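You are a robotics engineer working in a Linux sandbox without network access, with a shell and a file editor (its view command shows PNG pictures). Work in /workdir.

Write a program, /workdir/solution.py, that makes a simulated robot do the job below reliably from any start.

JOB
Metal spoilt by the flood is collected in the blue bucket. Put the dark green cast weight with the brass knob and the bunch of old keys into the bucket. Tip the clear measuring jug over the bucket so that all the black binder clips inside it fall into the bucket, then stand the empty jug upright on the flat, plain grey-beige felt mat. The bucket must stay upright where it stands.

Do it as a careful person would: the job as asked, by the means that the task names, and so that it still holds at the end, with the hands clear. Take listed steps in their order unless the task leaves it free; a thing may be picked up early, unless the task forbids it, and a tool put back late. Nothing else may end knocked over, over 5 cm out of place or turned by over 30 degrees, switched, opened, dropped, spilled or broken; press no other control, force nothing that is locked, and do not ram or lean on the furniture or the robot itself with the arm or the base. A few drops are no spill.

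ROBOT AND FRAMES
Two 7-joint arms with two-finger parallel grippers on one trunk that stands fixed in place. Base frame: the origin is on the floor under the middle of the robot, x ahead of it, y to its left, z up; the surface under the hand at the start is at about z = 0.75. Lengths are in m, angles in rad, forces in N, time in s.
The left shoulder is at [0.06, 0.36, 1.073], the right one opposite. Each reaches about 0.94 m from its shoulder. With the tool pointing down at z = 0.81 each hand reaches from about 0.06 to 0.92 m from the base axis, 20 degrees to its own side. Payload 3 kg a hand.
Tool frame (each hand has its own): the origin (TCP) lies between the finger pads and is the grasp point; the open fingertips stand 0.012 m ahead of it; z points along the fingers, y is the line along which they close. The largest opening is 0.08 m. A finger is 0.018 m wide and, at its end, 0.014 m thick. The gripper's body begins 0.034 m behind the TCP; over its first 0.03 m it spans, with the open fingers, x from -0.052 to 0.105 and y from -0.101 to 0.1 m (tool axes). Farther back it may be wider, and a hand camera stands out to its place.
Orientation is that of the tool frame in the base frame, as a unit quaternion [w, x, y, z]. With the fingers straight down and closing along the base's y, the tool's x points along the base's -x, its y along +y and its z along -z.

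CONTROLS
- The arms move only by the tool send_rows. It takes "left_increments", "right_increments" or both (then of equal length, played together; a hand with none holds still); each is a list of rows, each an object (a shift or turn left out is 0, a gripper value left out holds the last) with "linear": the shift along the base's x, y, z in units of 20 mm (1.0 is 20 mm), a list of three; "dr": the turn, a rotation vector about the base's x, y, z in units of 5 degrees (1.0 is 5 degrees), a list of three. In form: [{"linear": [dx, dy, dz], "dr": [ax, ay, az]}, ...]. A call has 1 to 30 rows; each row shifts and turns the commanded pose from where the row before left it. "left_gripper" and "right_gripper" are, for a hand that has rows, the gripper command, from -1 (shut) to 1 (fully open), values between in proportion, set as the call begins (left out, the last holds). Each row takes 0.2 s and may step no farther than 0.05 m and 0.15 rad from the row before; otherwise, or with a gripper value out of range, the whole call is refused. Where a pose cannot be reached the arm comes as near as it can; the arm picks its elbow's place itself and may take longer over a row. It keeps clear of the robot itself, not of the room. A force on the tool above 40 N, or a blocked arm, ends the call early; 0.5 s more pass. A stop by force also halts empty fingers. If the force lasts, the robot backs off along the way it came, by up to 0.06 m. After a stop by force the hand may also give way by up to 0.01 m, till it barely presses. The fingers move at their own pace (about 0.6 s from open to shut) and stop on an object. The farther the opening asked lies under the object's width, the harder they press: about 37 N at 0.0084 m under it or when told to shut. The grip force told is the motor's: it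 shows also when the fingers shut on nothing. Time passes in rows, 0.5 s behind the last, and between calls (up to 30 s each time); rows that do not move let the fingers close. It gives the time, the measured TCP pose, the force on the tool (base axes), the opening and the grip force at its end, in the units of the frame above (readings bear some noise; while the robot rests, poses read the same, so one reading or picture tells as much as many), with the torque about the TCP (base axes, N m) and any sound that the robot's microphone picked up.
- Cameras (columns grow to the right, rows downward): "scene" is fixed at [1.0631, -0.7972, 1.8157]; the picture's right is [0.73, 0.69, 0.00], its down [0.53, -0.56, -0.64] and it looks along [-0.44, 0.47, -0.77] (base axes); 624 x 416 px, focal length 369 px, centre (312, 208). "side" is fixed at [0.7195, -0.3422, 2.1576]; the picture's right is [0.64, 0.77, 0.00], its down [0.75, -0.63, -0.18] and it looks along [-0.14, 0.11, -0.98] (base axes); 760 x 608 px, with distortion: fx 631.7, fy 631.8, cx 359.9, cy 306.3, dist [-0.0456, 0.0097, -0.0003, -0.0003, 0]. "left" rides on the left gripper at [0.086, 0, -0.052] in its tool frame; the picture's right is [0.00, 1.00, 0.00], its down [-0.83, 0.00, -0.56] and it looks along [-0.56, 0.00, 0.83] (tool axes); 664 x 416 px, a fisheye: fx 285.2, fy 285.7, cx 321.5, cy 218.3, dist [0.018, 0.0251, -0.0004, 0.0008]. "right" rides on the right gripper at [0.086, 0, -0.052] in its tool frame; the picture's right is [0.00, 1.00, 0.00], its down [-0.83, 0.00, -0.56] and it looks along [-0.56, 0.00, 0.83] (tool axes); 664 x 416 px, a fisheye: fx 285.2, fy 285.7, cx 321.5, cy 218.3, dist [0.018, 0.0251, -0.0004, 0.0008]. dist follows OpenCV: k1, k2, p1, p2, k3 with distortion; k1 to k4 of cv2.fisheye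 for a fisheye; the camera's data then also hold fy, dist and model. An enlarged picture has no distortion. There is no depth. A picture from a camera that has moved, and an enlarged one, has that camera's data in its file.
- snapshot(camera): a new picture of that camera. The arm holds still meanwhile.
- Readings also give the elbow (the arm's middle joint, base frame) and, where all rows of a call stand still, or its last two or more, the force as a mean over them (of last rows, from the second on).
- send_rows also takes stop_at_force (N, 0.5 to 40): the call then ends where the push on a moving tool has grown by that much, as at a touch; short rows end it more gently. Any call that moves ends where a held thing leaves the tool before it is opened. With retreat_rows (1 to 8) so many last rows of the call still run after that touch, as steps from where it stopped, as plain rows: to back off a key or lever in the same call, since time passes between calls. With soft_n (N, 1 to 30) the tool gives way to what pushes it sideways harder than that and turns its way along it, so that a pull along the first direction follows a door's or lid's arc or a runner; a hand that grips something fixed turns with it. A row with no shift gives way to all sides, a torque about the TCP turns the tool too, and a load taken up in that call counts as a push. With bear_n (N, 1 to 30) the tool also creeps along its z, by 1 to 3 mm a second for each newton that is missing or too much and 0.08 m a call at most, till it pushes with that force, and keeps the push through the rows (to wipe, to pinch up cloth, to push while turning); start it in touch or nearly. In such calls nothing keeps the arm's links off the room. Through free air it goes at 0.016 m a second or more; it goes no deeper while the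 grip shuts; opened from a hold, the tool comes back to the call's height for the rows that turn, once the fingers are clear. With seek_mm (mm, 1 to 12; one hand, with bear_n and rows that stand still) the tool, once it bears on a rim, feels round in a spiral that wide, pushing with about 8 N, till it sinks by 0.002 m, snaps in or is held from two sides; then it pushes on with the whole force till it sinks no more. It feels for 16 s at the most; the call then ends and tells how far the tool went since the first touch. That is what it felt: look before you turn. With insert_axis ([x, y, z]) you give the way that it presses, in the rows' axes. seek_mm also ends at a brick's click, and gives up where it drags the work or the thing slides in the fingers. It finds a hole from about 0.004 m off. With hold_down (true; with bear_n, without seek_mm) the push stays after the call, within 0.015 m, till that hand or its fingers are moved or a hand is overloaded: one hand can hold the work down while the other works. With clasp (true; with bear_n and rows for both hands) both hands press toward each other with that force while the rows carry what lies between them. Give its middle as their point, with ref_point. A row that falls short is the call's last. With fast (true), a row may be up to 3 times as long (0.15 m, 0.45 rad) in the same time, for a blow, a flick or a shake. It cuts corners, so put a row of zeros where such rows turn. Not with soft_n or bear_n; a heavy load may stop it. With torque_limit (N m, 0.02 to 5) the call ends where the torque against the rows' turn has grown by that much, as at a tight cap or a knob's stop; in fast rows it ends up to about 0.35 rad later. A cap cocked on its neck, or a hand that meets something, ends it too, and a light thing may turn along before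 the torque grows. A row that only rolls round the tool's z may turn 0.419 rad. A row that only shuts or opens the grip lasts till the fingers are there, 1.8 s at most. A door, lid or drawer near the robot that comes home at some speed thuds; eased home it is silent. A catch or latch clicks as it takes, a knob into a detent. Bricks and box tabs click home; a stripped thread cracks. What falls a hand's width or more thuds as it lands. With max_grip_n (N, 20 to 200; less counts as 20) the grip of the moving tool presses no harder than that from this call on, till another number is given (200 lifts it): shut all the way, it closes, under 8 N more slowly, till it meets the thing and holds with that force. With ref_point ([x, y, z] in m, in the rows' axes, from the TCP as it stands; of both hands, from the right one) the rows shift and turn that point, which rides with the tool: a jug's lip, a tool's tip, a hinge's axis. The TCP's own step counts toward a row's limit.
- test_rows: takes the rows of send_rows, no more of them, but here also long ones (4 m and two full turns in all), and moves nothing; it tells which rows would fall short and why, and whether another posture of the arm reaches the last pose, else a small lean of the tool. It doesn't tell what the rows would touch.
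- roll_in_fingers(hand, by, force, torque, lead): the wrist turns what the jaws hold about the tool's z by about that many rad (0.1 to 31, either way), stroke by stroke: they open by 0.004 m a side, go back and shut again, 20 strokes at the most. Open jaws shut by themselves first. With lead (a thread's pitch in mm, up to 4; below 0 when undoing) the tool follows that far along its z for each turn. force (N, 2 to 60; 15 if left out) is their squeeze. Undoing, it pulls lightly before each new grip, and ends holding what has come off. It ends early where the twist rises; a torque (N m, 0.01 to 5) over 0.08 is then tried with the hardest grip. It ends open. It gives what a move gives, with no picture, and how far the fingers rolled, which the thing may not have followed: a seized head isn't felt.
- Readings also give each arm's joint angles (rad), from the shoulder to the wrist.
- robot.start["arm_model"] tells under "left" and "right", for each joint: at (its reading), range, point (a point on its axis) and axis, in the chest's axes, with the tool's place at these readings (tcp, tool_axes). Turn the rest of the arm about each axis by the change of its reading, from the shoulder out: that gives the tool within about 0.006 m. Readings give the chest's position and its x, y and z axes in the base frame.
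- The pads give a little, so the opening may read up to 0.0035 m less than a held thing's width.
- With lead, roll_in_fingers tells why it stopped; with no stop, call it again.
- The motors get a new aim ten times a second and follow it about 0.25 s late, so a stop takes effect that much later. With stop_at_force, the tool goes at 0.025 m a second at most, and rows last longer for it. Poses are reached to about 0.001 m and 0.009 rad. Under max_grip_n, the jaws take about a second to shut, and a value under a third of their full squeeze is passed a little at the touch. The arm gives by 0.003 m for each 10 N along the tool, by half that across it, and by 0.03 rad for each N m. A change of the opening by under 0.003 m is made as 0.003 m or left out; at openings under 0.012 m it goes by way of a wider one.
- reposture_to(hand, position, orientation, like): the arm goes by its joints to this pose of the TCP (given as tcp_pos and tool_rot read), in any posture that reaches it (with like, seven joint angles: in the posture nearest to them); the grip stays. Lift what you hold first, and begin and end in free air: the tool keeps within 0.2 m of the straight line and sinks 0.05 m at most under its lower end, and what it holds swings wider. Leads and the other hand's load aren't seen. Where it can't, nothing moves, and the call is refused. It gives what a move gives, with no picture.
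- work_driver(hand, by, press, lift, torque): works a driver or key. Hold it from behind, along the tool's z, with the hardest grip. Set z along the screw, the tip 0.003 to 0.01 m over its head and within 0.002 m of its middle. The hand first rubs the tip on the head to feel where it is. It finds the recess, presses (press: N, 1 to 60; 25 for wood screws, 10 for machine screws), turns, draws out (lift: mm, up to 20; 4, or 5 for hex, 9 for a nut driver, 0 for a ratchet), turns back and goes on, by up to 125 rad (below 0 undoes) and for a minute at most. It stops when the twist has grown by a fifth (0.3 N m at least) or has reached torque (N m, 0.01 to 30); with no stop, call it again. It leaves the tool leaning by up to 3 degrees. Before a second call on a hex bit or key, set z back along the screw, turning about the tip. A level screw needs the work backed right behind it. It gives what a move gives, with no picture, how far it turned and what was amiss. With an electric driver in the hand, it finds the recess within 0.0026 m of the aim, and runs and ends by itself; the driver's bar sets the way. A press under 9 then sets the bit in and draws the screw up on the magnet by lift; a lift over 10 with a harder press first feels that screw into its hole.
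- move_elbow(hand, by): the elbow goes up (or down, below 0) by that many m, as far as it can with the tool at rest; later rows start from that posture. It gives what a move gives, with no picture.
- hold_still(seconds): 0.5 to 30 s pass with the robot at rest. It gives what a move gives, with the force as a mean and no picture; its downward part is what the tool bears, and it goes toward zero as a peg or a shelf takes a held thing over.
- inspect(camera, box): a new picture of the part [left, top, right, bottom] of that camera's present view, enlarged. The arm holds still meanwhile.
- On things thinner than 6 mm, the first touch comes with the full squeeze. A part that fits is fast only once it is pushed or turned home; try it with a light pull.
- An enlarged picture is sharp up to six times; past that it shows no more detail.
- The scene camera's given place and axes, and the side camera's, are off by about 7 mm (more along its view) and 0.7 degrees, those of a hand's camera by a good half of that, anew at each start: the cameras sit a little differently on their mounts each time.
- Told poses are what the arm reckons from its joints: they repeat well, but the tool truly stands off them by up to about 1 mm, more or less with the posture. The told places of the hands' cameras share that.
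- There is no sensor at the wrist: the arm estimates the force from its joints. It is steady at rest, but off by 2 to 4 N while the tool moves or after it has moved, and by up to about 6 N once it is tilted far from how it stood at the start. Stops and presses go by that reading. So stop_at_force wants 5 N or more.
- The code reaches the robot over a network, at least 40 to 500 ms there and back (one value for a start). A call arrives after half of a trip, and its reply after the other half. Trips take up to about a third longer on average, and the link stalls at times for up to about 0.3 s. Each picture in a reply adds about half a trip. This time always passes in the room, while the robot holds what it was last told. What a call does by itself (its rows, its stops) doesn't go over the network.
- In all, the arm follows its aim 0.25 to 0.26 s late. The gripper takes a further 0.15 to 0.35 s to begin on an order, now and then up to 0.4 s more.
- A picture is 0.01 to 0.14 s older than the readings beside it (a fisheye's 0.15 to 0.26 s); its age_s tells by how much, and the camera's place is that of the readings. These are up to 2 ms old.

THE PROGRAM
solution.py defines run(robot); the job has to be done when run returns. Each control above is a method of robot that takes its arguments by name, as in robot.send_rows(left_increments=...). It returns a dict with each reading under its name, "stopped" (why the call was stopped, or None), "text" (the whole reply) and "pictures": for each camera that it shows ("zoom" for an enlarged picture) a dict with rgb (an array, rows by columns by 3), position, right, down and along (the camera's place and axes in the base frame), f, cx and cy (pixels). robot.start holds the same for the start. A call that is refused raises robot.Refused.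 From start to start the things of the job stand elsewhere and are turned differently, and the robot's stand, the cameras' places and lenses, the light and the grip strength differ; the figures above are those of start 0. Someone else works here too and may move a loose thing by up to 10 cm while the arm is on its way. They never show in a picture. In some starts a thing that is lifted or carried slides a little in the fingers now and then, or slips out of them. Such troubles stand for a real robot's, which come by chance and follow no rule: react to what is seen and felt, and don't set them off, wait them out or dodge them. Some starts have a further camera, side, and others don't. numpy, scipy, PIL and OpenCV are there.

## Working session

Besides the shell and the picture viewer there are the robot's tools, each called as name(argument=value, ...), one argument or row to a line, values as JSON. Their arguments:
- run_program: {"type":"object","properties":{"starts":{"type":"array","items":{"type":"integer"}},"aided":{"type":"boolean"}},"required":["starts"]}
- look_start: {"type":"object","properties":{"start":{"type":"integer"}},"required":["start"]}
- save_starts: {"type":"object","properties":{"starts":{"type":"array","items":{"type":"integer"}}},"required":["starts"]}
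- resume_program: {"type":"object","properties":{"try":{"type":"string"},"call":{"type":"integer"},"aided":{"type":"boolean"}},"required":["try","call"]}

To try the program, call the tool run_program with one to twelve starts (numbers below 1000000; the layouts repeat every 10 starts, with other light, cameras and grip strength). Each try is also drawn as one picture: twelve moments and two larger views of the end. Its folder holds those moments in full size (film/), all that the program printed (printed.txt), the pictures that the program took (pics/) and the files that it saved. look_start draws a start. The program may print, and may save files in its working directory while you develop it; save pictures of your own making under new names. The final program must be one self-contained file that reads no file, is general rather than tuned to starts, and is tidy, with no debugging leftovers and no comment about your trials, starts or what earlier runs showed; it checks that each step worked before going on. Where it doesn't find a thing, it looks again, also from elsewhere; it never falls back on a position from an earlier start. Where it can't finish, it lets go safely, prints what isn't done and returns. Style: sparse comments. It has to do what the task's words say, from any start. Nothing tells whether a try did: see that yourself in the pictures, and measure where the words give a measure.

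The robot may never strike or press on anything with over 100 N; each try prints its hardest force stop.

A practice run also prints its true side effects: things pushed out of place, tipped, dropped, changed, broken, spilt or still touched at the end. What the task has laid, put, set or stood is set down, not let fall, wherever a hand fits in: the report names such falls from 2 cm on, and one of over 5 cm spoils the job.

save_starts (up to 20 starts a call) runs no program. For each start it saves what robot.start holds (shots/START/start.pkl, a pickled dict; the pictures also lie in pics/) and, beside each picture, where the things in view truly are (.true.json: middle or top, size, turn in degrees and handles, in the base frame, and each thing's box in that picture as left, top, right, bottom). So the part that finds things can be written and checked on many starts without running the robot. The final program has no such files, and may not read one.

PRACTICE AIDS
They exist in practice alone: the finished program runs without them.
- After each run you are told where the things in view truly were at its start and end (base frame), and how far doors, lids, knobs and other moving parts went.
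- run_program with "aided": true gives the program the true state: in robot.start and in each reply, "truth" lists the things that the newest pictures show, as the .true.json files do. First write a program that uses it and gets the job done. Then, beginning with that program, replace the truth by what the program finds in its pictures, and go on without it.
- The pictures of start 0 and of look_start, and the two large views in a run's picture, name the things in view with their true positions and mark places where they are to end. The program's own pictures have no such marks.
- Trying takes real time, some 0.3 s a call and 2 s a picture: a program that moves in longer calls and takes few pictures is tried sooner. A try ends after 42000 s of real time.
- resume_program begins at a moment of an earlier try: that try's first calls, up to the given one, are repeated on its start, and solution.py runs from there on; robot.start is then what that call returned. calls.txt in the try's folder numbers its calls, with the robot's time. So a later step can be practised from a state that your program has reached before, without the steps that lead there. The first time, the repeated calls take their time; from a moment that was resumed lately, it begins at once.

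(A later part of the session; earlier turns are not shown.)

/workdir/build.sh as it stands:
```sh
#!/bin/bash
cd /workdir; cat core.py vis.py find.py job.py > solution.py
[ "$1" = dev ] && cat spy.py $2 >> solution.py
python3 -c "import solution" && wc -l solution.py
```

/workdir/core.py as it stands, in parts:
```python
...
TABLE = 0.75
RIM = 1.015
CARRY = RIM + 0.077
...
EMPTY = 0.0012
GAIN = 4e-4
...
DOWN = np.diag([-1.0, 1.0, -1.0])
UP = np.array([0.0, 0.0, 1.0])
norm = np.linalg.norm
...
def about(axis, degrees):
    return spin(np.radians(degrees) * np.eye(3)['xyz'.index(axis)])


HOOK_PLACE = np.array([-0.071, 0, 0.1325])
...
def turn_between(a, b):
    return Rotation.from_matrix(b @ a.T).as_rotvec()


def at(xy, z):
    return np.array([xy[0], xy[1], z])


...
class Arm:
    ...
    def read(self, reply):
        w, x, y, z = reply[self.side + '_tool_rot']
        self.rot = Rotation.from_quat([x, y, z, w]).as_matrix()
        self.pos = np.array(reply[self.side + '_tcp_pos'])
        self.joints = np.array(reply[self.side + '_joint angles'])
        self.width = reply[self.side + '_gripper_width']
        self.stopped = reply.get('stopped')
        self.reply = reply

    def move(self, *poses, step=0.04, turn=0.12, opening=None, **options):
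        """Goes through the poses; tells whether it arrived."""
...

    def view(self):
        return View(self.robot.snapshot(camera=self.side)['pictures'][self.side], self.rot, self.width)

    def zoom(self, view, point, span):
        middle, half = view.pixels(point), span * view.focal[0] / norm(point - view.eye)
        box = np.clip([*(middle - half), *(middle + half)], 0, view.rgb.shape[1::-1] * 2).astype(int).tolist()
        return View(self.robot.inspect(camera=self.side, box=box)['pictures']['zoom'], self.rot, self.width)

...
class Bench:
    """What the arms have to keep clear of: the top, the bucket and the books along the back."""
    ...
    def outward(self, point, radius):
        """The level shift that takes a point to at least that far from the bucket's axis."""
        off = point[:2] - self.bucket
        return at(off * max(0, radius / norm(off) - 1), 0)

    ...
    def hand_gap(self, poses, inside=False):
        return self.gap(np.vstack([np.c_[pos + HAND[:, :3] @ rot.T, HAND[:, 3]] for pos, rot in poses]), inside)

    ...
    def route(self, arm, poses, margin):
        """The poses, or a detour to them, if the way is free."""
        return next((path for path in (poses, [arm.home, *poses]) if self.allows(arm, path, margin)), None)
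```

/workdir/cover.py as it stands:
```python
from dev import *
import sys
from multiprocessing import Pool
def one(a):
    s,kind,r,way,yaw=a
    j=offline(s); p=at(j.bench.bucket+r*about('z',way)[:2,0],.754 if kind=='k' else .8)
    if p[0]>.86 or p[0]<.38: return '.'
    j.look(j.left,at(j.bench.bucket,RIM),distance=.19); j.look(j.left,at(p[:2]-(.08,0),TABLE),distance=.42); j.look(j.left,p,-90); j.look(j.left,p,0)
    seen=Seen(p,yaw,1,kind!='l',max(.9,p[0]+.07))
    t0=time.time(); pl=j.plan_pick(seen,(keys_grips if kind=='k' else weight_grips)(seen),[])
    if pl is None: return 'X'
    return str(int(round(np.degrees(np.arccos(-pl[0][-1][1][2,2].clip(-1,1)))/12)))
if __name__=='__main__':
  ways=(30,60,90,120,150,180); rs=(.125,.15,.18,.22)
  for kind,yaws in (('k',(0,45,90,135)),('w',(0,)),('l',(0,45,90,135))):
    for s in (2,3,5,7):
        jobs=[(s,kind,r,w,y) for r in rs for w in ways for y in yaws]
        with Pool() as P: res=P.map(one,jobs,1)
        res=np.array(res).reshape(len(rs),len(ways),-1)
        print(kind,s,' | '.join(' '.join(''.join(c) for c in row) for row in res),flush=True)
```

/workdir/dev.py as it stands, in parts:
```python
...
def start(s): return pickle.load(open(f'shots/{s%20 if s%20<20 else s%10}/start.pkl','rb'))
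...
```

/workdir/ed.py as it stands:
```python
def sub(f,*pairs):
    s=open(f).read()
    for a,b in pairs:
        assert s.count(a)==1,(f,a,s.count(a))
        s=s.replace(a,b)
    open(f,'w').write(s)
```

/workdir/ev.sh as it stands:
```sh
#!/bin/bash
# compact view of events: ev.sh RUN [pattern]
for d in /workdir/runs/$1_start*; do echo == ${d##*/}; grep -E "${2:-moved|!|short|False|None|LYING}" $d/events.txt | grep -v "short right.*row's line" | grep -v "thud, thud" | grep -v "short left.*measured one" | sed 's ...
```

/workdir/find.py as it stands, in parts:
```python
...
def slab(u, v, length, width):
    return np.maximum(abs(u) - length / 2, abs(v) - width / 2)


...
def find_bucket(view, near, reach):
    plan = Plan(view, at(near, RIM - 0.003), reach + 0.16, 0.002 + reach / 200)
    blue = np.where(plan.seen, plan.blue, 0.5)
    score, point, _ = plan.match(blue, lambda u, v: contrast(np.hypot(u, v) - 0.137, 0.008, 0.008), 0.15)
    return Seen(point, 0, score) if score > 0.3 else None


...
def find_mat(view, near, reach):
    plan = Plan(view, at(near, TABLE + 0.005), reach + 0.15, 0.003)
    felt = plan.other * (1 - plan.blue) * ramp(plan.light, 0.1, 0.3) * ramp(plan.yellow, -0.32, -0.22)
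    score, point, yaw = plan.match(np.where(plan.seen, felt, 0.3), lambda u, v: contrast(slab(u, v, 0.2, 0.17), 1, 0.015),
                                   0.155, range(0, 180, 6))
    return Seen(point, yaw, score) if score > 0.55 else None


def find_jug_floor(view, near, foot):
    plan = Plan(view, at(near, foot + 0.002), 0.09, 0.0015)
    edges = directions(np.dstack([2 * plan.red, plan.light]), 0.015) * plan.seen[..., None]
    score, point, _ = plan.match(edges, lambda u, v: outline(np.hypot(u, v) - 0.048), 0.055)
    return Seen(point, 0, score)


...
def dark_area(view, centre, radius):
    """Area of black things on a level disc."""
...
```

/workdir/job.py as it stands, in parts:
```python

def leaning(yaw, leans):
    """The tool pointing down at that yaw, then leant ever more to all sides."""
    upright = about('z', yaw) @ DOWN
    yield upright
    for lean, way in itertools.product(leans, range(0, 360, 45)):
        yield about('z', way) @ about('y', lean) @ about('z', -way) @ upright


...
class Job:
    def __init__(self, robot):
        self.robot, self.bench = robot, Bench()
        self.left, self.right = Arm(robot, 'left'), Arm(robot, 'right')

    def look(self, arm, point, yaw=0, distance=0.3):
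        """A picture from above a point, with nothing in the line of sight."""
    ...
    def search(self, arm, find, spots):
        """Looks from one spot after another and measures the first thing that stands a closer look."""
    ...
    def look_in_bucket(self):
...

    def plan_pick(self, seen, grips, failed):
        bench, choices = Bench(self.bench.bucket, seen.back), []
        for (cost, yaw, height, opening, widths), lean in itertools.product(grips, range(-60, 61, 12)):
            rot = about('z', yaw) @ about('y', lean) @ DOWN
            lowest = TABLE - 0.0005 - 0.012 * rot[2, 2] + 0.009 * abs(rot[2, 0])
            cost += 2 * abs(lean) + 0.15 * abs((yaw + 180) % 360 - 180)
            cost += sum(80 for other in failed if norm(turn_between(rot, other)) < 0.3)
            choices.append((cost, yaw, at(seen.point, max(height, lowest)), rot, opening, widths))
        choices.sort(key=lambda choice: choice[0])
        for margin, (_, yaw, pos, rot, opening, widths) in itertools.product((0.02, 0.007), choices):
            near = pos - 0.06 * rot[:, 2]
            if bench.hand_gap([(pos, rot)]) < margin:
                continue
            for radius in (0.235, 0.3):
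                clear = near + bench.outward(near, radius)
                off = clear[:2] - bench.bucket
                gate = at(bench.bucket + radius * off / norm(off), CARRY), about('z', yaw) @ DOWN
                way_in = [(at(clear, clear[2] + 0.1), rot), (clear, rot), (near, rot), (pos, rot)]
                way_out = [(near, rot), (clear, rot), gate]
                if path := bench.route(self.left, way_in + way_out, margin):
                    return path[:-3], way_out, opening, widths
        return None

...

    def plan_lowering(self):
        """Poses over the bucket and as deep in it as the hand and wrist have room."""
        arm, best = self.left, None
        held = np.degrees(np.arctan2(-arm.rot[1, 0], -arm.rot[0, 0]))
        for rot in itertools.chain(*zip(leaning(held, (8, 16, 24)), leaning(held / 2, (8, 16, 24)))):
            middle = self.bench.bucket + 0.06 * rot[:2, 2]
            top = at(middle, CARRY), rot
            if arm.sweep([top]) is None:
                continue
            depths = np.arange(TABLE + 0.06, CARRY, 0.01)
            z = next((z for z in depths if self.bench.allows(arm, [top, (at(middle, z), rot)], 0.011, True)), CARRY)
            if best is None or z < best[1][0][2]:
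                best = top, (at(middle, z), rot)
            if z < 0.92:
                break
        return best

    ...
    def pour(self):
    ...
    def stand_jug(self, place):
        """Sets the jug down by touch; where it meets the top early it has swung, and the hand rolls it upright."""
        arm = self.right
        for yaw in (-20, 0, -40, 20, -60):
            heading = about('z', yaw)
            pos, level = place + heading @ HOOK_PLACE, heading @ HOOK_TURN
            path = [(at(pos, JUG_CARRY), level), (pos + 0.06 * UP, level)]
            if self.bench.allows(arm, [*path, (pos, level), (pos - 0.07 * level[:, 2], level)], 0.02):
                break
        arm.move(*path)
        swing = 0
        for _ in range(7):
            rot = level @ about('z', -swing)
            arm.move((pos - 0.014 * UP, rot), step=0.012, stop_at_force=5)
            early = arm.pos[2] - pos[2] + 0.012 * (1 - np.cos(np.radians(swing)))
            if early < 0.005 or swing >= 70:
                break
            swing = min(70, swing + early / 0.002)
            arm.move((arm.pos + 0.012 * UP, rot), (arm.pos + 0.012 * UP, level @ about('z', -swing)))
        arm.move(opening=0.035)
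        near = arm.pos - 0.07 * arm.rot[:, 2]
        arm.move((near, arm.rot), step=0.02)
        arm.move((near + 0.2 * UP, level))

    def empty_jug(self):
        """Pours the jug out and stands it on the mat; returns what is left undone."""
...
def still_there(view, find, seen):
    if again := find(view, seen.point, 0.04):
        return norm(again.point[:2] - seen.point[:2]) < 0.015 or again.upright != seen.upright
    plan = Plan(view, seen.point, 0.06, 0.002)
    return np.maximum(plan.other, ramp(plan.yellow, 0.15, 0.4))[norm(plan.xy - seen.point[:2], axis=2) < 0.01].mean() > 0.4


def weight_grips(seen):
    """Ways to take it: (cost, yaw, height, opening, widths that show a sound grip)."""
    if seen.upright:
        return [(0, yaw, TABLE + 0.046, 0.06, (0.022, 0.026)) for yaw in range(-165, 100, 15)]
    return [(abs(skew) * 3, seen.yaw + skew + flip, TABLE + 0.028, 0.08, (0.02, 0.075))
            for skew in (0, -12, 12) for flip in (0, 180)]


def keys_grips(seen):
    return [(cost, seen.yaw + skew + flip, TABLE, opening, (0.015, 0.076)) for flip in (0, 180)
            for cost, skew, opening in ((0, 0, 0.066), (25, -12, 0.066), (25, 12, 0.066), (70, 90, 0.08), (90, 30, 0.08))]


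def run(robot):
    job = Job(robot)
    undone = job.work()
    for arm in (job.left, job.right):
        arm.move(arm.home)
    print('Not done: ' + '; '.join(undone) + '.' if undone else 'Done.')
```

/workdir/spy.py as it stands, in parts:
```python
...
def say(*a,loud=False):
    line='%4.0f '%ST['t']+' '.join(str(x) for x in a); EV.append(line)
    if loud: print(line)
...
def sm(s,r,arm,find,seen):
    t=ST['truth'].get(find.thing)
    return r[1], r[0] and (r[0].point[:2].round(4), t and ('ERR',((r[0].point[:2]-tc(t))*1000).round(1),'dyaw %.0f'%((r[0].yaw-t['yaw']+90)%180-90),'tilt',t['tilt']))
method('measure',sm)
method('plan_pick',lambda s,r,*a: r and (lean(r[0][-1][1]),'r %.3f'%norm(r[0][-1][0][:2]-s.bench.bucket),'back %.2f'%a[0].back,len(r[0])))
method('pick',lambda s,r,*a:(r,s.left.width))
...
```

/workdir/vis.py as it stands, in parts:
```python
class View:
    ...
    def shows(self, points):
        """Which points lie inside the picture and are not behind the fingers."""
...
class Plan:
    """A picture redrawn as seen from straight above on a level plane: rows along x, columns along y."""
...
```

```bash
cd /workdir && python3 - <<'E'
from ed import sub
s=open('job.py').read()
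a=s.index('    def plan_pick'); b=s.index('    def plan_lowering')
s=s[:a]+'''    def ways_to(self, bench, pos, rot, margin):
        """The ways in to a grip and out to beside the rim. The rim is crossed where a fallen thing stays in reach."""
        near = pos - 0.06 * rot[:, 2]
        clear = near + bench.outward(near, 0.235)
        way_in = [(clear + 0.1 * UP, rot), (clear, rot), (near, rot), (pos, rot)]
        if bench.hand_gap(way_in) < margin:
            return None
        own = np.degrees(np.arctan2(*(clear[:2] - bench.bucket)[::-1]))
        for way, radius in ((np.clip(own % 360, 105, 125), 0.25), (own, 0.25), (own, 0.3)):
            gate = at(bench.bucket + radius * about('z', way)[:2, 0], CARRY), about('z', yaw_of(rot)) @ DOWN
            if path := bench.route(self.left, [*way_in, (near, rot), (clear, rot), gate], margin):
                return path[:-3], path[-3:]
        return None

    def plan_pick(self, seen, grips, failed):
        """The easiest grip there is room for; close by the bucket, one on the thing's outer part."""
        bench, choices = Bench(self.bench.bucket, seen.back), []
        for grip, lean in itertools.product(grips, range(-60, 61, 6)):
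            rot = about('z', grip.yaw) @ about('y', lean) @ DOWN
            cost = grip.cost + 2 * abs(lean) + 0.15 * abs(yaw_of(rot))
            choices.append((cost + sum(80 for other in failed if norm(turn_between(rot, other)) < 0.3), grip, rot))
        choices.sort(key=lambda choice: choice[0])
        for shift, margin in ((0, 0.02), (0, 0.007), (0.01, 0.005), (0.02, 0.005), (0.03, 0.005)):
            point = seen.point + bench.outward(seen.point, norm(seen.point[:2] - bench.bucket) + shift)
            for _, grip, rot in choices:
                tips_down = TABLE - 0.0005 - 0.012 * rot[2, 2] + 0.009 * abs(rot[2, 0])
                if ways := self.ways_to(bench, at(point, max(grip.height, tips_down)), rot, margin):
                    return *ways, grip, shift > 0
        return None

    def pick(self, find, seen, grips, failed):
        """Takes the thing and lifts it to beside the bucket's rim; tells whether it was taken."""
        arm, plan = self.left, self.plan_pick(seen, grips, failed)
        if plan is None:
            return False
        way_in, way_out, grip, drag = plan
        taken = False
        if arm.move(*way_in[:-1], opening=grip.opening) and still_there(arm.view(), find, seen):
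            arm.move(way_in[-1], step=0.015, stop_at_force=8)
            arm.move(opening=0)
            taken = not drag and grip.least < arm.width < grip.most
            if drag and arm.width > EMPTY:
                arm.move((at(way_out[1][0], arm.pos[2] + 0.002), arm.rot), step=0.012)
                way_out = way_out[1:]
            elif not taken:
                failed.append(arm.rot)
            if not taken:
                arm.move(opening=grip.opening)
        for pose in way_out:
            arm.move(pose) or arm.move(pose)
        return taken

'''+s[b:]
a=s.index('def weight_grips'); b=s.index('def run(')
s=s[:a]+'''def weight_grips(seen):
    if seen.upright:
        return [Grip(0, yaw, TABLE + 0.046, 0.06, 0.022, 0.026) for yaw in range(-165, 100, 15)]
    return [Grip(3 * abs(skew), seen.yaw + skew + flip, TABLE + 0.028, 0.08, 0.02, 0.075)
            for skew in (0, -12, 12, -24, 24) for flip in (0, 180)]


def keys_grips(seen):
    costs = {0: 0, 12: 25, -12: 25, 90: 70, 30: 110, -30: 110, 70: 110, -70: 110, 50: 150, -50: 150}
    return [Grip(cost, seen.yaw + skew + flip, TABLE, 0.066 if abs(skew) < 20 else 0.08, 0.015, 0.076)
            for skew, cost in costs.items() for flip in (0, 180)]


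'''+s[b:]
s=s.replace('''

def leaning(''','''

Grip = collections.namedtuple('Grip', 'cost yaw height opening least most')


def yaw_of(rot):
    return np.degrees(np.arctan2(-rot[0, 1], rot[1, 1]))


def leaning(''',1)
open('job.py','w').write(s)
sub('job.py',("""        held = np.degrees(np.arctan2(-arm.rot[1, 0], -arm.rot[0, 0]))
""","""        held = yaw_of(arm.rot)
"""),
("arm.move((pos - 0.014 * UP, rot), step=0.012, stop_at_force=5)","arm.move((pos - 0.04 * UP, rot), step=0.012, stop_at_force=5)"))
sub('core.py',("""        middle, half = view""","""        if not view.shows(point):
            return view
        middle, half = view"""))
sub('spy.py',("'back %.2f'%a[0].back,len(r[0]))","'back %.2f'%a[0].back,len(r[0]),'skew %.0f'%((r[2].yaw-a[0].yaw+90)%180-90),'DRAG' if r[3] else '')"))
sub('cover.py',("    return str(int(round(np.degrees(np.arccos(-pl[0][-1][1][2,2].clip(-1,1)))/12)))","    return 'd' if pl[3] else str(int(round(np.degrees(np.arccos(-pl[0][-1][1][2,2].clip(-1,1)))/12)))"),
("ways=(30,60,90,120,150,180); rs=(.125,.15,.18,.22)","ways=(60,90,110,130,160); rs=(.125,.14,.16,.19)"),("(2,3,5,7)","(2,3,5)"))
E
time OMP_NUM_THREADS=1 timeout 570 python3 cover.py
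```

```text
k 2 XddX dXdX dXXX XXXX XXXX | dddd dddd dddd dddd ddXd | 4444 4444 4444 4444 4dd4 | 4444 4444 2242 2411 ....
k 3 XXXX dXdX dXXX XXXX dddd | XXXX dddd dddd dddd dddd | XXXX 4444 4444 4444 1212 | XXXX 4444 4444 2111 1111
k 5 XXXX dXdX dddd dddd dddd | dddd dddd dddd dddd dd3d | d44d 4444 2141 2111 1111 | 4444 4441 1121 2111 1111
w 2 d d d d d | 5 5 d 4 d | 5 5 5 5 4 | 4 4 3 2 .
w 3 X d d d d | X 5 d d 4 | X 5 5 5 2 | X 4 4 4 1
w 5 d d d d d | 5 5 d d 3 | 5 5 5 3 2 | 4 4 1 1 1
l 2 Xddd Xddd Xddd XXdd ddXX | X55d X555 Xd55 XX55 ddXX | d444 d544 X544 Xd34 45dX | 4444 5444 d544 d524 ....
l 3 XXdd Xddd Xddd XXdd dddd | XXdd X555 Xd55 dX55 dddd | XX55 X444 X544 dd44 2252 | XXX4 X444 d444 2444 1112
l 5 XXdd XddX Xddd dXdd ddXd | XX5d X55X dd5d dXdd 3dX3 | XX4X X44d d542 2d42 35d2 | XX44 d442 2441 2411 1121
real	4m8.437s
user	8m6.120s
sys	0m1.087s
```

```bash
cd /workdir
sed -n '/def plan_lowering/,$p' job.py
```

```text
    def plan_lowering(self):
        """Poses over the bucket and as deep in it as the hand and wrist have room."""
        arm, best = self.left, None
        held = yaw_of(arm.rot)
        for rot in itertools.chain(*zip(leaning(held, (8, 16, 24)), leaning(held / 2, (8, 16, 24)))):
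            middle = self.bench.bucket + 0.06 * rot[:2, 2]
            top = at(middle, CARRY), rot
            if arm.sweep([top]) is None:
                continue
            depths = np.arange(TABLE + 0.06, CARRY, 0.01)
            z = next((z for z in depths if self.bench.allows(arm, [top, (at(middle, z), rot)], 0.011, True)), CARRY)
            if best is None or z < best[1][0][2]:
                best = top, (at(middle, z), rot)
            if z < 0.92:
                break
        return best

    def deliver(self):
        """Lowers the held thing into the bucket; tells whether it left the fingers inside the rim."""
        arm = self.left
        for _ in range(2):
            plan = self.plan_lowering()
            if arm.width < EMPTY or plan is None or not arm.move(plan[0]):
                break
            if not self.bucket_moved(arm.view()):
                arm.move(plan[1], stop_at_force=10)
                break
        inside = norm(arm.pos[:2] - self.bench.bucket) < 0.1
        if not inside and arm.width > EMPTY:
            aside = arm.pos + self.bench.outward(arm.pos, 0.3)
            arm.move((aside, arm.rot), (at(aside, 0.86), arm.rot))
            arm.move((at(aside, TABLE + 0.012), arm.rot), step=0.015, stop_at_force=6)
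        arm.move(opening=0.08)
        arm.move((at(arm.pos, CARRY), arm.rot))
        return inside

    def hook_jug(self, jug, foot):
        """Takes the jug with one finger through its handle and lifts it above the bucket's rim."""
        arm, heading = self.right, about('z', jug.yaw)
        pos, rot = at(jug.point, foot) + heading @ HOOK_PLACE, heading @ HOOK_TURN
        entry = pos - 0.005 * heading[:, 0]
        near = entry - 0.06 * rot[:, 2]
        clear = pos + 0.015 * UP + self.bench.outward(jug.point, 0.245)
        way_in = [(near + 0.16 * UP, rot), (near, rot)]
        way_out = [(pos + 0.015 * UP, rot), (clear, rot), (at(clear, JUG_CARRY), rot)]
        path = self.bench.route(arm, [*way_in, (pos, rot), *way_out], 0.01)
        if path is None:
            return False
        if arm.move(*path[:-4], opening=0.04):
            floor = find_jug_floor(arm.view(), jug.point, foot)
            if norm(floor.point[:2] - jug.point[:2]) < 0.02 and arm.move((entry, rot), (pos, rot), step=0.015):
                arm.move(opening=0)
                if 0.007 < arm.width < 0.0125:
                    arm.move(*way_out)
                    return arm.width > EMPTY
                arm.move(opening=0.04)
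        arm.move((entry, rot), *way_in[::-1], step=0.025)
        return False

    def plan_pour(self):
        """The hand rolls on the spot over the bucket, so the lip stays inside the rim even if the jug swings."""
        arm, bucket = self.right, self.bench.bucket
        bearing = np.degrees(np.arctan2(*(bucket - arm.pivots[0, :2])[::-1]))
        for tilt, short, first, last in itertools.product((135, 125, 115), (0.02, 0.04), (45, 60, 75), (25, 10, 40)):
            path = []
            for roll in np.linspace(0, tilt, 10):
                rot = level_tool(bearing + np.interp(roll, (0, 105), (first, last))) @ about('z', roll)
                path.append((at(bucket, np.interp(roll, (0, 75), (JUG_CARRY, 1.175))) - short * rot[:, 2], rot))
            if self.bench.allows(arm, path, 0.02):
                return path
        return None

    def pour(self):
        arm, path = self.right, None
        for _ in range(3):
            path = self.plan_pour()
            if path is None or not arm.move(path[0]):
                return False
            if not self.bucket_moved(self.left.view()):
                break
        arm.move(*path[1:7])
        arm.move(*path[7:], turn=0.07)
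        pos, rot = path[-1]
        tipped = arm.move(*[(pos + 0.012 * UP, rot), (pos, rot)] * 3)
        arm.move(*path[-2::-1])
        return tipped and arm.width > EMPTY

    def stand_jug(self, place):
        """Sets the jug down by touch; where it meets the top early it has swung, and the hand rolls it upright."""
        arm = self.right
        for yaw in (-20, 0, -40, 20, -60):
            heading = about('z', yaw)
            pos, level = place + heading @ HOOK_PLACE, heading @ HOOK_TURN
            path = [(at(pos, JUG_CARRY), level), (pos + 0.06 * UP, level)]
            if self.bench.allows(arm, [*path, (pos, level), (pos - 0.07 * level[:, 2], level)], 0.02):
                break
        arm.move(*path)
        swing = 0
        for _ in range(7):
            rot = level @ about('z', -swing)
            arm.move((pos - 0.04 * UP, rot), step=0.012, stop_at_force=5)
            early = arm.pos[2] - pos[2] + 0.012 * (1 - np.cos(np.radians(swing)))
            if early < 0.005 or swing >= 70:
                break
            swing = min(70, swing + early / 0.002)
            arm.move((arm.pos + 0.012 * UP, rot), (arm.pos + 0.012 * UP, level @ about('z', -swing)))
        arm.move(opening=0.035)
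        near = arm.pos - 0.07 * arm.rot[:, 2]
        arm.move((near, arm.rot), step=0.02)
        arm.move((near + 0.2 * UP, level))

    def empty_jug(self):
        """Pours the jug out and stands it on the mat; returns what is left undone."""
        arm, poured, hint = self.right, False, []
        self.look(self.left, at(self.bench.bucket + (-0.06, 0.35), RIM), distance=0.33)
        spots = [(0.48, -0.4), (0.45, -0.15), (0.5, -0.7), (0.65, -0.35)]
        undone = ['the clips are not poured into the bucket', 'the jug does not stand on the mat']
        for _ in range(6):
            views = (self.look(arm, at(spot, TABLE), distance=0.42) for spot in spots)
            mat = next(filter(None, (find_mat(view, (0.6, -0.45), 0.35) for view in views)), None)
            jug = self.search(arm, find_jug, hint + spots)
            if jug is None:
                break
            on_mat = mat is not None and slab(*((jug.point - mat.point) @ about('z', mat.yaw))[:2], 0.2, 0.17) < -0.05
            foot = TABLE + 0.005 * on_mat
            full = dark_area(arm.view(), at(jug.point, foot + 0.012), 0.04) > 2e-4 or not poured
            undone = [text for text, open_ in (('the clips are not poured into the bucket', full),
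                                               ('the jug does not stand on the mat', not on_mat)) if open_]
            if not full and (on_mat or mat is None):
                break
            if self.hook_jug(jug, foot):
                poured = self.pour() if full else poured
                place = mat.point if mat else at(jug.point, foot)
                self.stand_jug(place)
                hint = [place[:2] - (0.08, 0)]
        return undone

    def work(self):
        found = self.find_bucket()
        self.right.move(self.right.home)
        if not found:
            return ['the bucket was not found, so nothing is done']
        undone = []
        if not self.collect(find_weight, weight_grips):
            undone.append('the weight is not in the bucket')
        if not self.collect(find_keys, keys_grips):
            undone.append('the keys are not in the bucket')
        return undone + self.empty_jug()


def level_tool(bearing):
    return about('z', bearing - 90) @ about('x', 90) @ DOWN


def still_there(view, find, seen):
    if again := find(view, seen.point, 0.04):
        return norm(again.point[:2] - seen.point[:2]) < 0.015 or again.upright != seen.upright
    plan = Plan(view, seen.point, 0.06, 0.002)
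    return np.maximum(plan.other, ramp(plan.yellow, 0.15, 0.4))[norm(plan.xy - seen.point[:2], axis=2) < 0.01].mean() > 0.4


def weight_grips(seen):
    if seen.upright:
        return [Grip(0, yaw, TABLE + 0.046, 0.06, 0.022, 0.026) for yaw in range(-165, 100, 15)]
    return [Grip(3 * abs(skew), seen.yaw + skew + flip, TABLE + 0.028, 0.08, 0.02, 0.075)
            for skew in (0, -12, 12, -24, 24) for flip in (0, 180)]


def keys_grips(seen):
    costs = {0: 0, 12: 25, -12: 25, 90: 70, 30: 110, -30: 110, 70: 110, -70: 110, 50: 150, -50: 150}
    return [Grip(cost, seen.yaw + skew + flip, TABLE, 0.066 if abs(skew) < 20 else 0.08, 0.015, 0.076)
            for skew, cost in costs.items() for flip in (0, 180)]


def run(robot):
    job = Job(robot)
    undone = job.work()
    for arm in (job.left, job.right):
        arm.move(arm.home)
    print('Not done: ' + '; '.join(undone) + '.' if undone else 'Done.')
```

```bash
cd /workdir && python3 - <<'E'
from ed import sub
s=open('job.py').read()
a=s.index('    def empty_jug'); b=s.index('def level_tool')
s=s[:a]+'''    def empty_jug(self):
        """Pours the jug out and stands it on the mat, until a look at it shows both."""
        arm, poured, hint = self.right, False, []
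        spots = [(0.45, -0.4), (0.45, -0.15), (0.5, -0.7), (0.65, -0.35)]
        before = self.look_in_bucket()
        self.look(self.left, at(self.bench.bucket + (-0.06, 0.35), RIM), distance=0.33)
        for tries_left in range(7, -1, -1):
            views = (self.look(arm, at(spot, TABLE), distance=0.42) for spot in spots)
            mat = next(filter(None, (find_mat(view, (0.6, -0.45), 0.35) for view in views)), None)
            jug = self.search(arm, find_jug, hint + spots)
            if jug is None:
                break
            inset = -1 if mat is None else -slab(*((jug.point - mat.point) @ about('z', mat.yaw))[:2], 0.2, 0.17)
            self.jug_foot = at(jug.point, TABLE + 0.005 * (inset > 0))
            empty = dark_area(arm.view(), self.jug_foot + 0.012 * UP, 0.04) < 2e-4 and poured
            self.done['jug'] = empty and inset > 0.055
            if self.done['jug'] or (empty and mat is None) or not tries_left:
                arm.move(arm.home)
                self.done['clips'] = empty and self.look_in_bucket() > before + GAIN
                break
            if self.hook_jug(jug):
                poured = empty or self.pour()
                place = mat.point if mat else self.jug_foot
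                hint = [place[:2] - (0.08, 0)]
                if arm.width > EMPTY:
                    self.stand_jug(place)

    def work(self):
        if self.find_bucket():
            self.right.move(self.right.home)
            self.done['weight'] = self.collect(find_weight, weight_grips)
            self.done['keys'] = self.collect(find_keys, keys_grips)
            self.empty_jug()

    def withdraw(self):
        """Sets down whatever is still held, and takes both hands clear."""
        if self.right.holds:
            self.stand_jug(self.jug_foot)
        if self.left.holds:
            self.set_aside()
        for arm in (self.left, self.right):
            arm.move((at(arm.pos, max(arm.pos[2], CARRY)), arm.rot), arm.home)


'''+s[b:]
a=s.index('def run(')
s=s[:a]+'''def run(robot):
    job = Job(robot)
    for part in (job.work, job.withdraw):
        try:
            part()
        except robot.Refused as refusal:
            print('The robot refused a call:', refusal)
    undone = [text for name, text in STEPS.items() if not job.done.get(name)]
    print('Not done: ' + '; '.join(undone) + '.' if undone else 'Done.')
'''
open('job.py','w').write(s)
sub('job.py',
("""least most')
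""","""least most')
STEPS = {'weight': 'putting the weight into the bucket', 'keys': 'putting the keys into the bucket',
         'clips': 'tipping the clips into the bucket', 'jug': 'standing the empty jug on the mat'}
"""),
("""Arm(robot, 'right')
""","""Arm(robot, 'right')
        self.done, self.jug_foot = {}, None
"""),
("""        if not inside and arm.width > EMPTY:
            aside = arm.pos + self.bench.outward(arm.pos, 0.3)
            arm.move((aside, arm.rot), (at(aside, 0.86), arm.rot))
            arm.move((at(aside, TABLE + 0.012), arm.rot), step=0.015, stop_at_force=6)
        arm.move(opening=0.08)
        arm.move((at(arm.pos, CARRY), arm.rot))
        return inside
""","""        if arm.holds and not inside:
            self.set_aside()
        arm.move(opening=0.08)
        arm.move((at(arm.pos, CARRY), arm.rot))
        return inside

    def set_aside(self):
        arm, place = self.left, self.bench.bucket + (-0.03, 0.33)
        arm.move((at(arm.pos, CARRY), arm.rot), (at(place, CARRY), DOWN), (at(place, TABLE + 0.11), DOWN))
        arm.touch_down(at(place, TABLE + 0.012), DOWN)
        arm.move(opening=0.08)
"""),
("if arm.width < EMPTY or plan is None","if not arm.holds or plan is None"),
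("if drag and arm.width > EMPTY:","if drag and arm.holds:"),
("                    return arm.width > EMPTY\n","                    return arm.holds\n"),
("return tipped and arm.width > EMPTY","return tipped and arm.holds"),
("                if arm.width > EMPTY:\n","                if arm.holds:\n"),
("def hook_jug(self, jug, foot):","def hook_jug(self, jug):"),
("pos, rot = at(jug.point, foot) + heading @ HOOK_PLACE","pos, rot = self.jug_foot + heading @ HOOK_PLACE"),
("find_jug_floor(arm.view(), jug.point, foot)","find_jug_floor(arm.view(), self.jug_foot)"),
("            arm.move((pos - 0.04 * UP, rot), step=0.012, stop_at_force=5)\n","            arm.touch_down(pos - 0.04 * UP, rot)\n"),
)
sub('find.py',("""def find_jug_floor(view, near, foot):
    plan = Plan(view, at(near, foot + 0.002), 0.09, 0.0015)""","""def find_jug_floor(view, foot):
    plan = Plan(view, foot + 0.002 * UP, 0.09, 0.0015)"""))
sub('core.py',("""        self.stopped = reply.get('stopped')
        self.reply = reply
""","""        self.holds = self.width > EMPTY and reply[self.side + '_finger_force'] > 5
        self.stopped = reply.get('stopped')
"""),
("""    def view(self):""","""    def touch_down(self, pos, rot):
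        \"\"\"Lowers the tool until it is stopped twice at one height.\"\"\"
        for _ in range(5):
            height = self.pos[2]
            if self.move((pos, rot), step=0.012, stop_at_force=5) or height - self.pos[2] < 0.003:
                break

    def view(self):"""))
E
cat > exp_drop.py <<'E'

_deliver=Job.deliver; CNT={'n':0}
def deliver(s):
    rng=CNT.setdefault('rng',np.random.default_rng(int(s.robot.start['pictures']['left']['rgb'].sum())))
    CNT['n']+=1; arm=s.left
    if CNT['n']<=CNT['k'] and arm.holds:
        r=rng.uniform(.15,.21); d=arm.pos[:2]-s.bench.bucket; d/=norm(d)
        arm.move((at(s.bench.bucket+(r+.02)*d,CARRY),arm.rot))
        arm.move((at(s.bench.bucket+(r-.08)*d,CARRY),arm.rot),step=.03,opening=.08)
        say('TEST drop at r %.3f'%r); return False
    return _deliver(s)
Job.deliver=deliver
_collect=Job.collect
def collect(s,f,g):
    CNT['n']=0; CNT['k']=1 if f is find_weight else 3
    return _collect(s,f,g)
Job.collect=collect
Job.empty_jug=lambda s:None
E
python3 - <<'E'
import sys; sys.path.insert(0,'/workdir')
from ed import sub
sub('/workdir/spy.py',("'tilt',t['tilt']))","'tilt',t['tilt'],'r %.3f'%norm(r[0].point[:2]-s.bench.bucket)))"))
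E
./build.sh dev exp_drop.py
```

```text
849 solution.py
```

run_program(
  starts=[30,32,33,35,36,39],
  aided=true,
)

```text
start 30: the program ran to its end; ended at 267 s after 156 calls; force stops 0; side effects: none; picture: runs/017_start30/film.png
truly, at the start (base frame, m): bench weight middle [0.62, 0.373, 0.777], turned 7.0 degrees; bucket middle [0.608, 0.004, 0.882], turned -14.0 degrees; bunch of keys middle [0.722, 0.453, 0.753], turned -178.0 degrees; measuring jug middle [0.635, -0.292, 0.822], turned -180.0 degrees; binder clip middle [0.667, -0.292, 0.762], turned -90.0 degrees; binder clip middle [0.644, -0.292, 0.778], turned -90.0 degrees; pressing felt middle [0.544, -0.621, 0.752], turned 52.0 degrees; bucket handle middle [0.576, -0.125, 0.988], turned to 93.0 degrees (shut 93.0, open -93.0)
truly, at the end (base frame, m): bench weight middle [0.613, 0.0, 0.781], turned 11.0 degrees; bucket middle [0.608, 0.002, 0.882], turned -14.0 degrees; bunch of keys middle [0.579, 0.057, 0.757], turned -94.0 degrees; measuring jug middle [0.635, -0.292, 0.822], turned -180.0 degrees; binder clip middle [0.667, -0.292, 0.762], turned -90.0 degrees; binder clip middle [0.644, -0.292, 0.778], turned -90.0 degrees; pressing felt middle [0.544, -0.621, 0.752], turned 52.0 degrees; bucket handle middle [0.576, -0.126, 0.988], turned to 93.0 degrees (shut 93.0, open -93.0)
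truly, parts that move: bucket handle turns from 93 (shut) to -93 (open) degrees: 93 at the start, 93 to 93 on the way, 93 at the end
Not done: tipping the clips into the bucket; standing the empty jug on the mat.

start 32: the program ran to its end; ended at 206 s after 130 calls; force stops 0; side effects: keys on the floor; picture: runs/017_start32/film.png
truly, at the start (base frame, m): bench weight middle [0.399, 0.395, 0.777], turned -66.0 degrees; bucket middle [0.537, 0.092, 0.882], turned -69.0 degrees; bunch of keys middle [0.732, 0.559, 0.753], turned 32.0 degrees; measuring jug middle [0.535, -0.192, 0.822], turned -180.0 degrees; binder clip middle [0.567, -0.192, 0.762], turned -90.0 degrees; binder clip middle [0.544, -0.192, 0.778], turned -90.0 degrees; pressing felt middle [0.494, -0.581, 0.752], turned -139.0 degrees; bucket handle middle [0.413, 0.045, 0.988], turned to 93.0 degrees (shut 93.0, open -93.0)
truly, at the end (base frame, m): bench weight middle [0.524, 0.081, 0.781], turned -124.0 degrees; bucket middle [0.539, 0.092, 0.882], turned -69.0 degrees; bunch of keys middle [0.515, 0.577, 0.003], turned -142.0 degrees; measuring jug middle [0.535, -0.192, 0.822], turned -180.0 degrees; binder clip middle [0.567, -0.192, 0.762], turned -90.0 degrees; binder clip middle [0.544, -0.192, 0.778], turned -90.0 degrees; pressing felt middle [0.494, -0.581, 0.752], turned -139.0 degrees
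truly, parts that move: bucket handle turns from 93 (shut) to -93 (open) degrees: 93 at the start, 93 to 93 on the way, 93 at the end
Not done: putting the keys into the bucket; tipping the clips into the bucket; standing the empty jug on the mat.

start 33: the program ran to its end; ended at 155 s after 91 calls; force stops 0; side effects: none; picture: runs/017_start33/film.png
truly, at the start (base frame, m): bench weight middle [0.616, 0.447, 0.777], turned 99.0 degrees; bucket middle [0.714, 0.178, 0.882], turned 141.0 degrees; bunch of keys middle [0.792, 0.622, 0.753], turned 34.0 degrees; measuring jug middle [0.685, -0.116, 0.822], turned 180.0 degrees; binder clip middle [0.717, -0.116, 0.762], turned -90.0 degrees; binder clip middle [0.694, -0.116, 0.778], turned -90.0 degrees; pressing felt middle [0.706, -0.422, 0.752], turned -120.0 degrees
truly, at the end (base frame, m): bench weight middle [0.711, 0.176, 0.781], turned -10.0 degrees; bucket middle [0.715, 0.174, 0.882], turned 141.0 degrees; bunch of keys middle [0.792, 0.622, 0.753], turned 34.0 degrees; measuring jug middle [0.685, -0.116, 0.822], turned 180.0 degrees; binder clip middle [0.717, -0.116, 0.762], turned -90.0 degrees; binder clip middle [0.694, -0.116, 0.778], turned -90.0 degrees; pressing felt middle [0.706, -0.422, 0.752], turned -120.0 degrees
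truly, parts that move: bucket handle turns from 93 (shut) to -93 (open) degrees: 93 at the start, 93 to 93 on the way, 93 at the end
Not done: putting the keys into the bucket; tipping the clips into the bucket; standing the empty jug on the mat.

start 35: the program ran to its end; ended at 345 s after 208 calls; force stops 0; side effects: none; picture: runs/017_start35/film.png
truly, at the start (base frame, m): bench weight middle [0.722, 0.198, 0.777], turned -89.0 degrees; bucket middle [0.668, -0.078, 0.882], turned -32.0 degrees; bunch of keys middle [0.829, 0.281, 0.753], turned 160.0 degrees; measuring jug middle [0.685, -0.348, 0.822], turned -180.0 degrees; binder clip middle [0.717, -0.348, 0.762], turned -90.0 degrees; binder clip middle [0.694, -0.348, 0.778], turned -90.0 degrees; pressing felt middle [0.72, -0.541, 0.752], turned 12.0 degrees; bucket handle middle [0.598, -0.191, 0.988], turned to 93.0 degrees (shut 93.0, open -93.0)
truly, at the end (base frame, m): bench weight middle [0.661, -0.078, 0.781], turned -78.0 degrees; bucket middle [0.669, -0.079, 0.882], turned -32.0 degrees; bunch of keys middle [0.715, -0.077, 0.768], turned -90.0 degrees; measuring jug middle [0.685, -0.348, 0.822], turned -180.0 degrees; binder clip middle [0.717, -0.348, 0.762], turned -90.0 degrees; binder clip middle [0.694, -0.348, 0.778], turned -90.0 degrees; pressing felt middle [0.72, -0.541, 0.752], turned 12.0 degrees; bucket handle middle [0.599, -0.191, 0.988], turned to 93.0 degrees (shut 93.0, open -93.0)
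truly, parts that move: bucket handle turns from 93 (shut) to -93 (open) degrees: 93 at the start, 93 to 93 on the way, 93 at the end
Not done: tipping the clips into the bucket; standing the empty jug on the mat.

start 36: the program ran to its end; ended at 308 s after 161 calls; force stops 0; side effects: none; picture: runs/017_start36/film.png
truly, at the start (base frame, m): bench weight middle [0.536, 0.248, 0.777], turned -132.0 degrees; bucket middle [0.599, -0.026, 0.882], turned 98.0 degrees; bunch of keys middle [0.695, 0.24, 0.753], turned -175.0 degrees; measuring jug middle [0.635, -0.417, 0.822], turned -180.0 degrees; binder clip middle [0.667, -0.417, 0.762], turned -90.0 degrees; binder clip middle [0.644, -0.417, 0.778], turned -90.0 degrees; pressing felt middle [0.498, -0.641, 0.752], turned -83.0 degrees
truly, at the end (base frame, m): bench weight middle [0.603, -0.025, 0.781], turned -129.0 degrees; bucket middle [0.599, -0.028, 0.882], turned 98.0 degrees; bunch of keys middle [0.615, -0.09, 0.765], turned -128.0 degrees; measuring jug middle [0.635, -0.417, 0.822], turned -180.0 degrees; binder clip middle [0.667, -0.417, 0.762], turned -90.0 degrees; binder clip middle [0.644, -0.417, 0.778], turned -90.0 degrees; pressing felt middle [0.498, -0.641, 0.752], turned -83.0 degrees
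truly, parts that move: bucket handle turns from 93 (shut) to -93 (open) degrees: 93 at the start, 93 to 93 on the way, 93 at the end
Not done: tipping the clips into the bucket; standing the empty jug on the mat.

start 39: the program ran to its end; ended at 282 s after 159 calls; force stops 2, the hardest at 40 N; side effects: none; picture: runs/017_start39/film.png
truly, at the start (base frame, m): bench weight middle [0.421, 0.438, 0.777], turned -10.0 degrees; bucket middle [0.606, 0.137, 0.882], turned -171.0 degrees; bunch of keys middle [0.698, 0.493, 0.753], turned 155.0 degrees; measuring jug middle [0.585, -0.144, 0.822], turned 180.0 degrees; binder clip middle [0.617, -0.144, 0.762], turned -90.0 degrees; binder clip middle [0.594, -0.144, 0.778], turned -90.0 degrees; pressing felt middle [0.503, -0.503, 0.752], turned 162.0 degrees; bucket handle middle [0.586, 0.268, 0.988], turned to 93.0 degrees (shut 93.0, open -93.0)
truly, at the end (base frame, m): bench weight middle [0.611, 0.141, 0.781], turned 83.0 degrees; bucket middle [0.611, 0.129, 0.882], turned -171.0 degrees; bunch of keys middle [0.665, 0.105, 0.757], turned -83.0 degrees; measuring jug middle [0.585, -0.144, 0.822], turned 180.0 degrees; binder clip middle [0.617, -0.144, 0.762], turned -90.0 degrees; binder clip middle [0.594, -0.144, 0.778], turned -90.0 degrees; pressing felt middle [0.503, -0.503, 0.752], turned 162.0 degrees; bucket handle middle [0.59, 0.26, 0.988], turned to 93.0 degrees (shut 93.0, open -93.0)
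truly, parts that move: bucket handle turns from 93 (shut) to -93 (open) degrees: 93 at the start, 93 to 93 on the way, 93 at the end
Not done: tipping the clips into the bucket; standing the empty jug on the mat.
```

```bash
cd /workdir; ./ev.sh 017 'TEST|measure|plan_pick|grip|!|short' 200 | sed 's/np.True_/T/; s/ERR//; s/[()]//g; s/.L \[/ L[/' | awk '/==/{p=($2 ~ /start3[239]/)} p'
```

```text
== 017_start32
  14 measure T, [0.4  , 0.395], '', [ 1., -0.], 'dyaw -1', 'tilt', 0, 'r 0.329' 
  14 plan_pick 'yaw0 lean0', 'r 0.329', 'back 0.70', 4, 'skew 67', '' 
  22   grip left 0.0235 [0.4004 0.3946 0.7965]
  31   ! None ['heard: thud'] L[0.5066, 0.1687, 1.0919]
  31 TEST drop at r 0.159
  43 measure T, [0.4609, 0.2576], '', [ 1.9, -2.4], 'dyaw -4', 'tilt', 148, 'r 0.179' 
  43 plan_pick 'yaw-250 lean48', 'r 0.179', 'back 0.76', 4, 'skew 0', '' 
  51   short left [0.4551 0.273  0.7931] for [0.461 0.258 0.778] row's line, as far along as the tool got [ 0.272  0.307 -0.25   2.625  1.765  0.845  0.307]
  53   grip left 0.0552 [0.4548 0.2732 0.7933]
  86 measure T, [0.7334, 0.5574], '', [ 1.4, -1.6], 'dyaw 2', 'tilt', 0, 'r 0.499' 
  86 plan_pick 'yaw34 lean0', 'r 0.499', 'back 0.84', 4, 'skew 0', '' 
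  93   grip left 0.0497 [0.7333 0.5576 0.7625]
 100   ! None ['heard: thud'] L[0.5076, 0.2137, 1.0919]
 100 TEST drop at r 0.201
 113 measure T, [0.507 , 0.2539], '', [ 2. , -1.1], 'dyaw 3', 'tilt', 0, 'r 0.161' 
 113 plan_pick 'yaw-260 lean48', 'r 0.161', 'back 0.81', 4, 'skew 70', '' cpu 1.3
 124   grip left 0.0435 [0.5072 0.2528 0.765 ]
 130   ! None ['heard: thud'] L[0.5205, 0.1667, 1.0924]
 130 TEST drop at r 0.153
 140 measure False, None 
 147 measure False, None 
 155 measure False, None 
 162 measure False, None 
 170 measure False, None 
 178 measure False, None 
 186 measure False, None 
 198 measure False, None 
== 017_start33
  18 measure T, [0.6157, 0.4473], '', [-0.3,  0.3], 'dyaw 0', 'tilt', 0, 'r 0.284' 
  18 plan_pick 'yaw60 lean6', 'r 0.284', 'back 0.92', 5, 'skew -39', '' cpu 1.3
  29   grip left 0.0238 [0.6154 0.4472 0.7957]
  39   ! None ['heard: thud'] L[0.6691, 0.29, 1.0918]
  39 TEST drop at r 0.197
  52 measure T, [0.5493, 0.3882], '', [0.3, 0.2], 'dyaw 0', 'tilt', 90, 'r 0.268' 
  52 plan_pick 'yaw-11 lean0', 'r 0.268', 'back 0.85', 4, 'skew 0', '' 
  60   grip left 0.0541 [0.5498 0.3881 0.7784]
  78   ! None ['heard: thud'] L[0.712, 0.1756, 0.8803]
  90 measure False, None 
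  98 measure False, None 
 107 measure False, None 
 116 measure False, None 
 129 measure False, None 
 137 measure False, None 
 146 measure False, None 
== 017_start39
  16 measure T, [0.4216, 0.4381], '', [0.6, 0.1], 'dyaw -0', 'tilt', 0, 'r 0.354' 
  16 plan_pick 'yaw0 lean0', 'r 0.354', 'back 0.72', 4, 'skew 10', '' 
  25   grip left 0.0234 [0.4219 0.4382 0.796 ]
  33   ! None ['heard: thud'] L[0.5503, 0.2227, 1.0916]
  33 TEST drop at r 0.183
  47 measure T, [0.4913, 0.3434], '', [-0.7, -0.6], 'dyaw 0', 'tilt', 90, 'r 0.244' 
  47 plan_pick 'yaw83 lean36', 'r 0.244', 'back 0.79', 4, 'skew 0', '' cpu 1.1
  56   short left [0.4927 0.3485 0.7854] for [0.491 0.343 0.778] row's line, as far along as the tool got [ 0.19   0.414 -0.311  2.396  1.065  0.866  0.417]
  58   grip left 0.0538 [0.4926 0.3486 0.7854]
  60   !  2 left hand: the held thing left the tool [] L[0.4954, 0.3784, 0.8265]
  81 measure T, [0.4906, 0.3534], '', [-0.4,  0.4], 'dyaw 0', 'tilt', 90, 'r 0.254' 
  81 plan_pick 'yaw-98 lean18', 'r 0.254', 'back 0.79', 5, 'skew 0', '' 
  93   grip left 0.0541 [0.49   0.3532 0.7778]
 133 measure T, [0.6993, 0.4936], '', [1.3, 0.6], 'dyaw 3', 'tilt', 0, 'r 0.377' 
 133 plan_pick 'yaw-22 lean6', 'r 0.377', 'back 0.89', 4, 'skew 0', '' 
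 143   grip left 0.0493 [0.6988 0.4936 0.7634]
 146   !  3 left hand: the held thing left the tool [] L[0.6568, 0.4647, 0.8886]
 166 measure T, [0.6532, 0.5118], '', [0.2, 0.8], 'dyaw 1', 'tilt', 0, 'r 0.387' 
 166 plan_pick 'yaw-82 lean0', 'r 0.387', 'back 0.89', 4, 'skew 0', '' 
 176   grip left 0.049 [0.6531 0.5119 0.7622]
 184   ! None ['heard: thud'] L[0.5891, 0.2016, 1.0917]
 184 TEST drop at r 0.156
 199 measure T, [0.5306, 0.3845], '', [0.6, 0.5], 'dyaw 3', 'tilt', 0, 'r 0.269' 
 199 plan_pick 'yaw-140 lean18', 'r 0.269', 'back 0.83', 5, 'skew 12', '' 
 212   !  4 left hand: the force on the tool passed its limit at 40 N the readings are from after the stop [] L[0.5311, 0.3851, 0.7652]
 214   grip left 0.0218 [0.5317 0.3847 0.7694]
 218   !  7 left hand: the held thing left the tool ['heard: thud'] L[0.5389, 0.4188, 1.0892]
 238 measure T, [0.5325, 0.4553], '', [1.5, 1.3], 'dyaw 2', 'tilt', 0, 'r 0.337' 
 238 plan_pick 'yaw-146 lean0', 'r 0.337', 'back 0.83', 4, 'skew 0', '' 
 249   !  5 left hand: the force on the tool passed its limit at 40 N the readings are from after the stop [] L[0.533, 0.4558, 0.7631]
 251   grip left 0.0486 [0.533  0.4559 0.7631]
```

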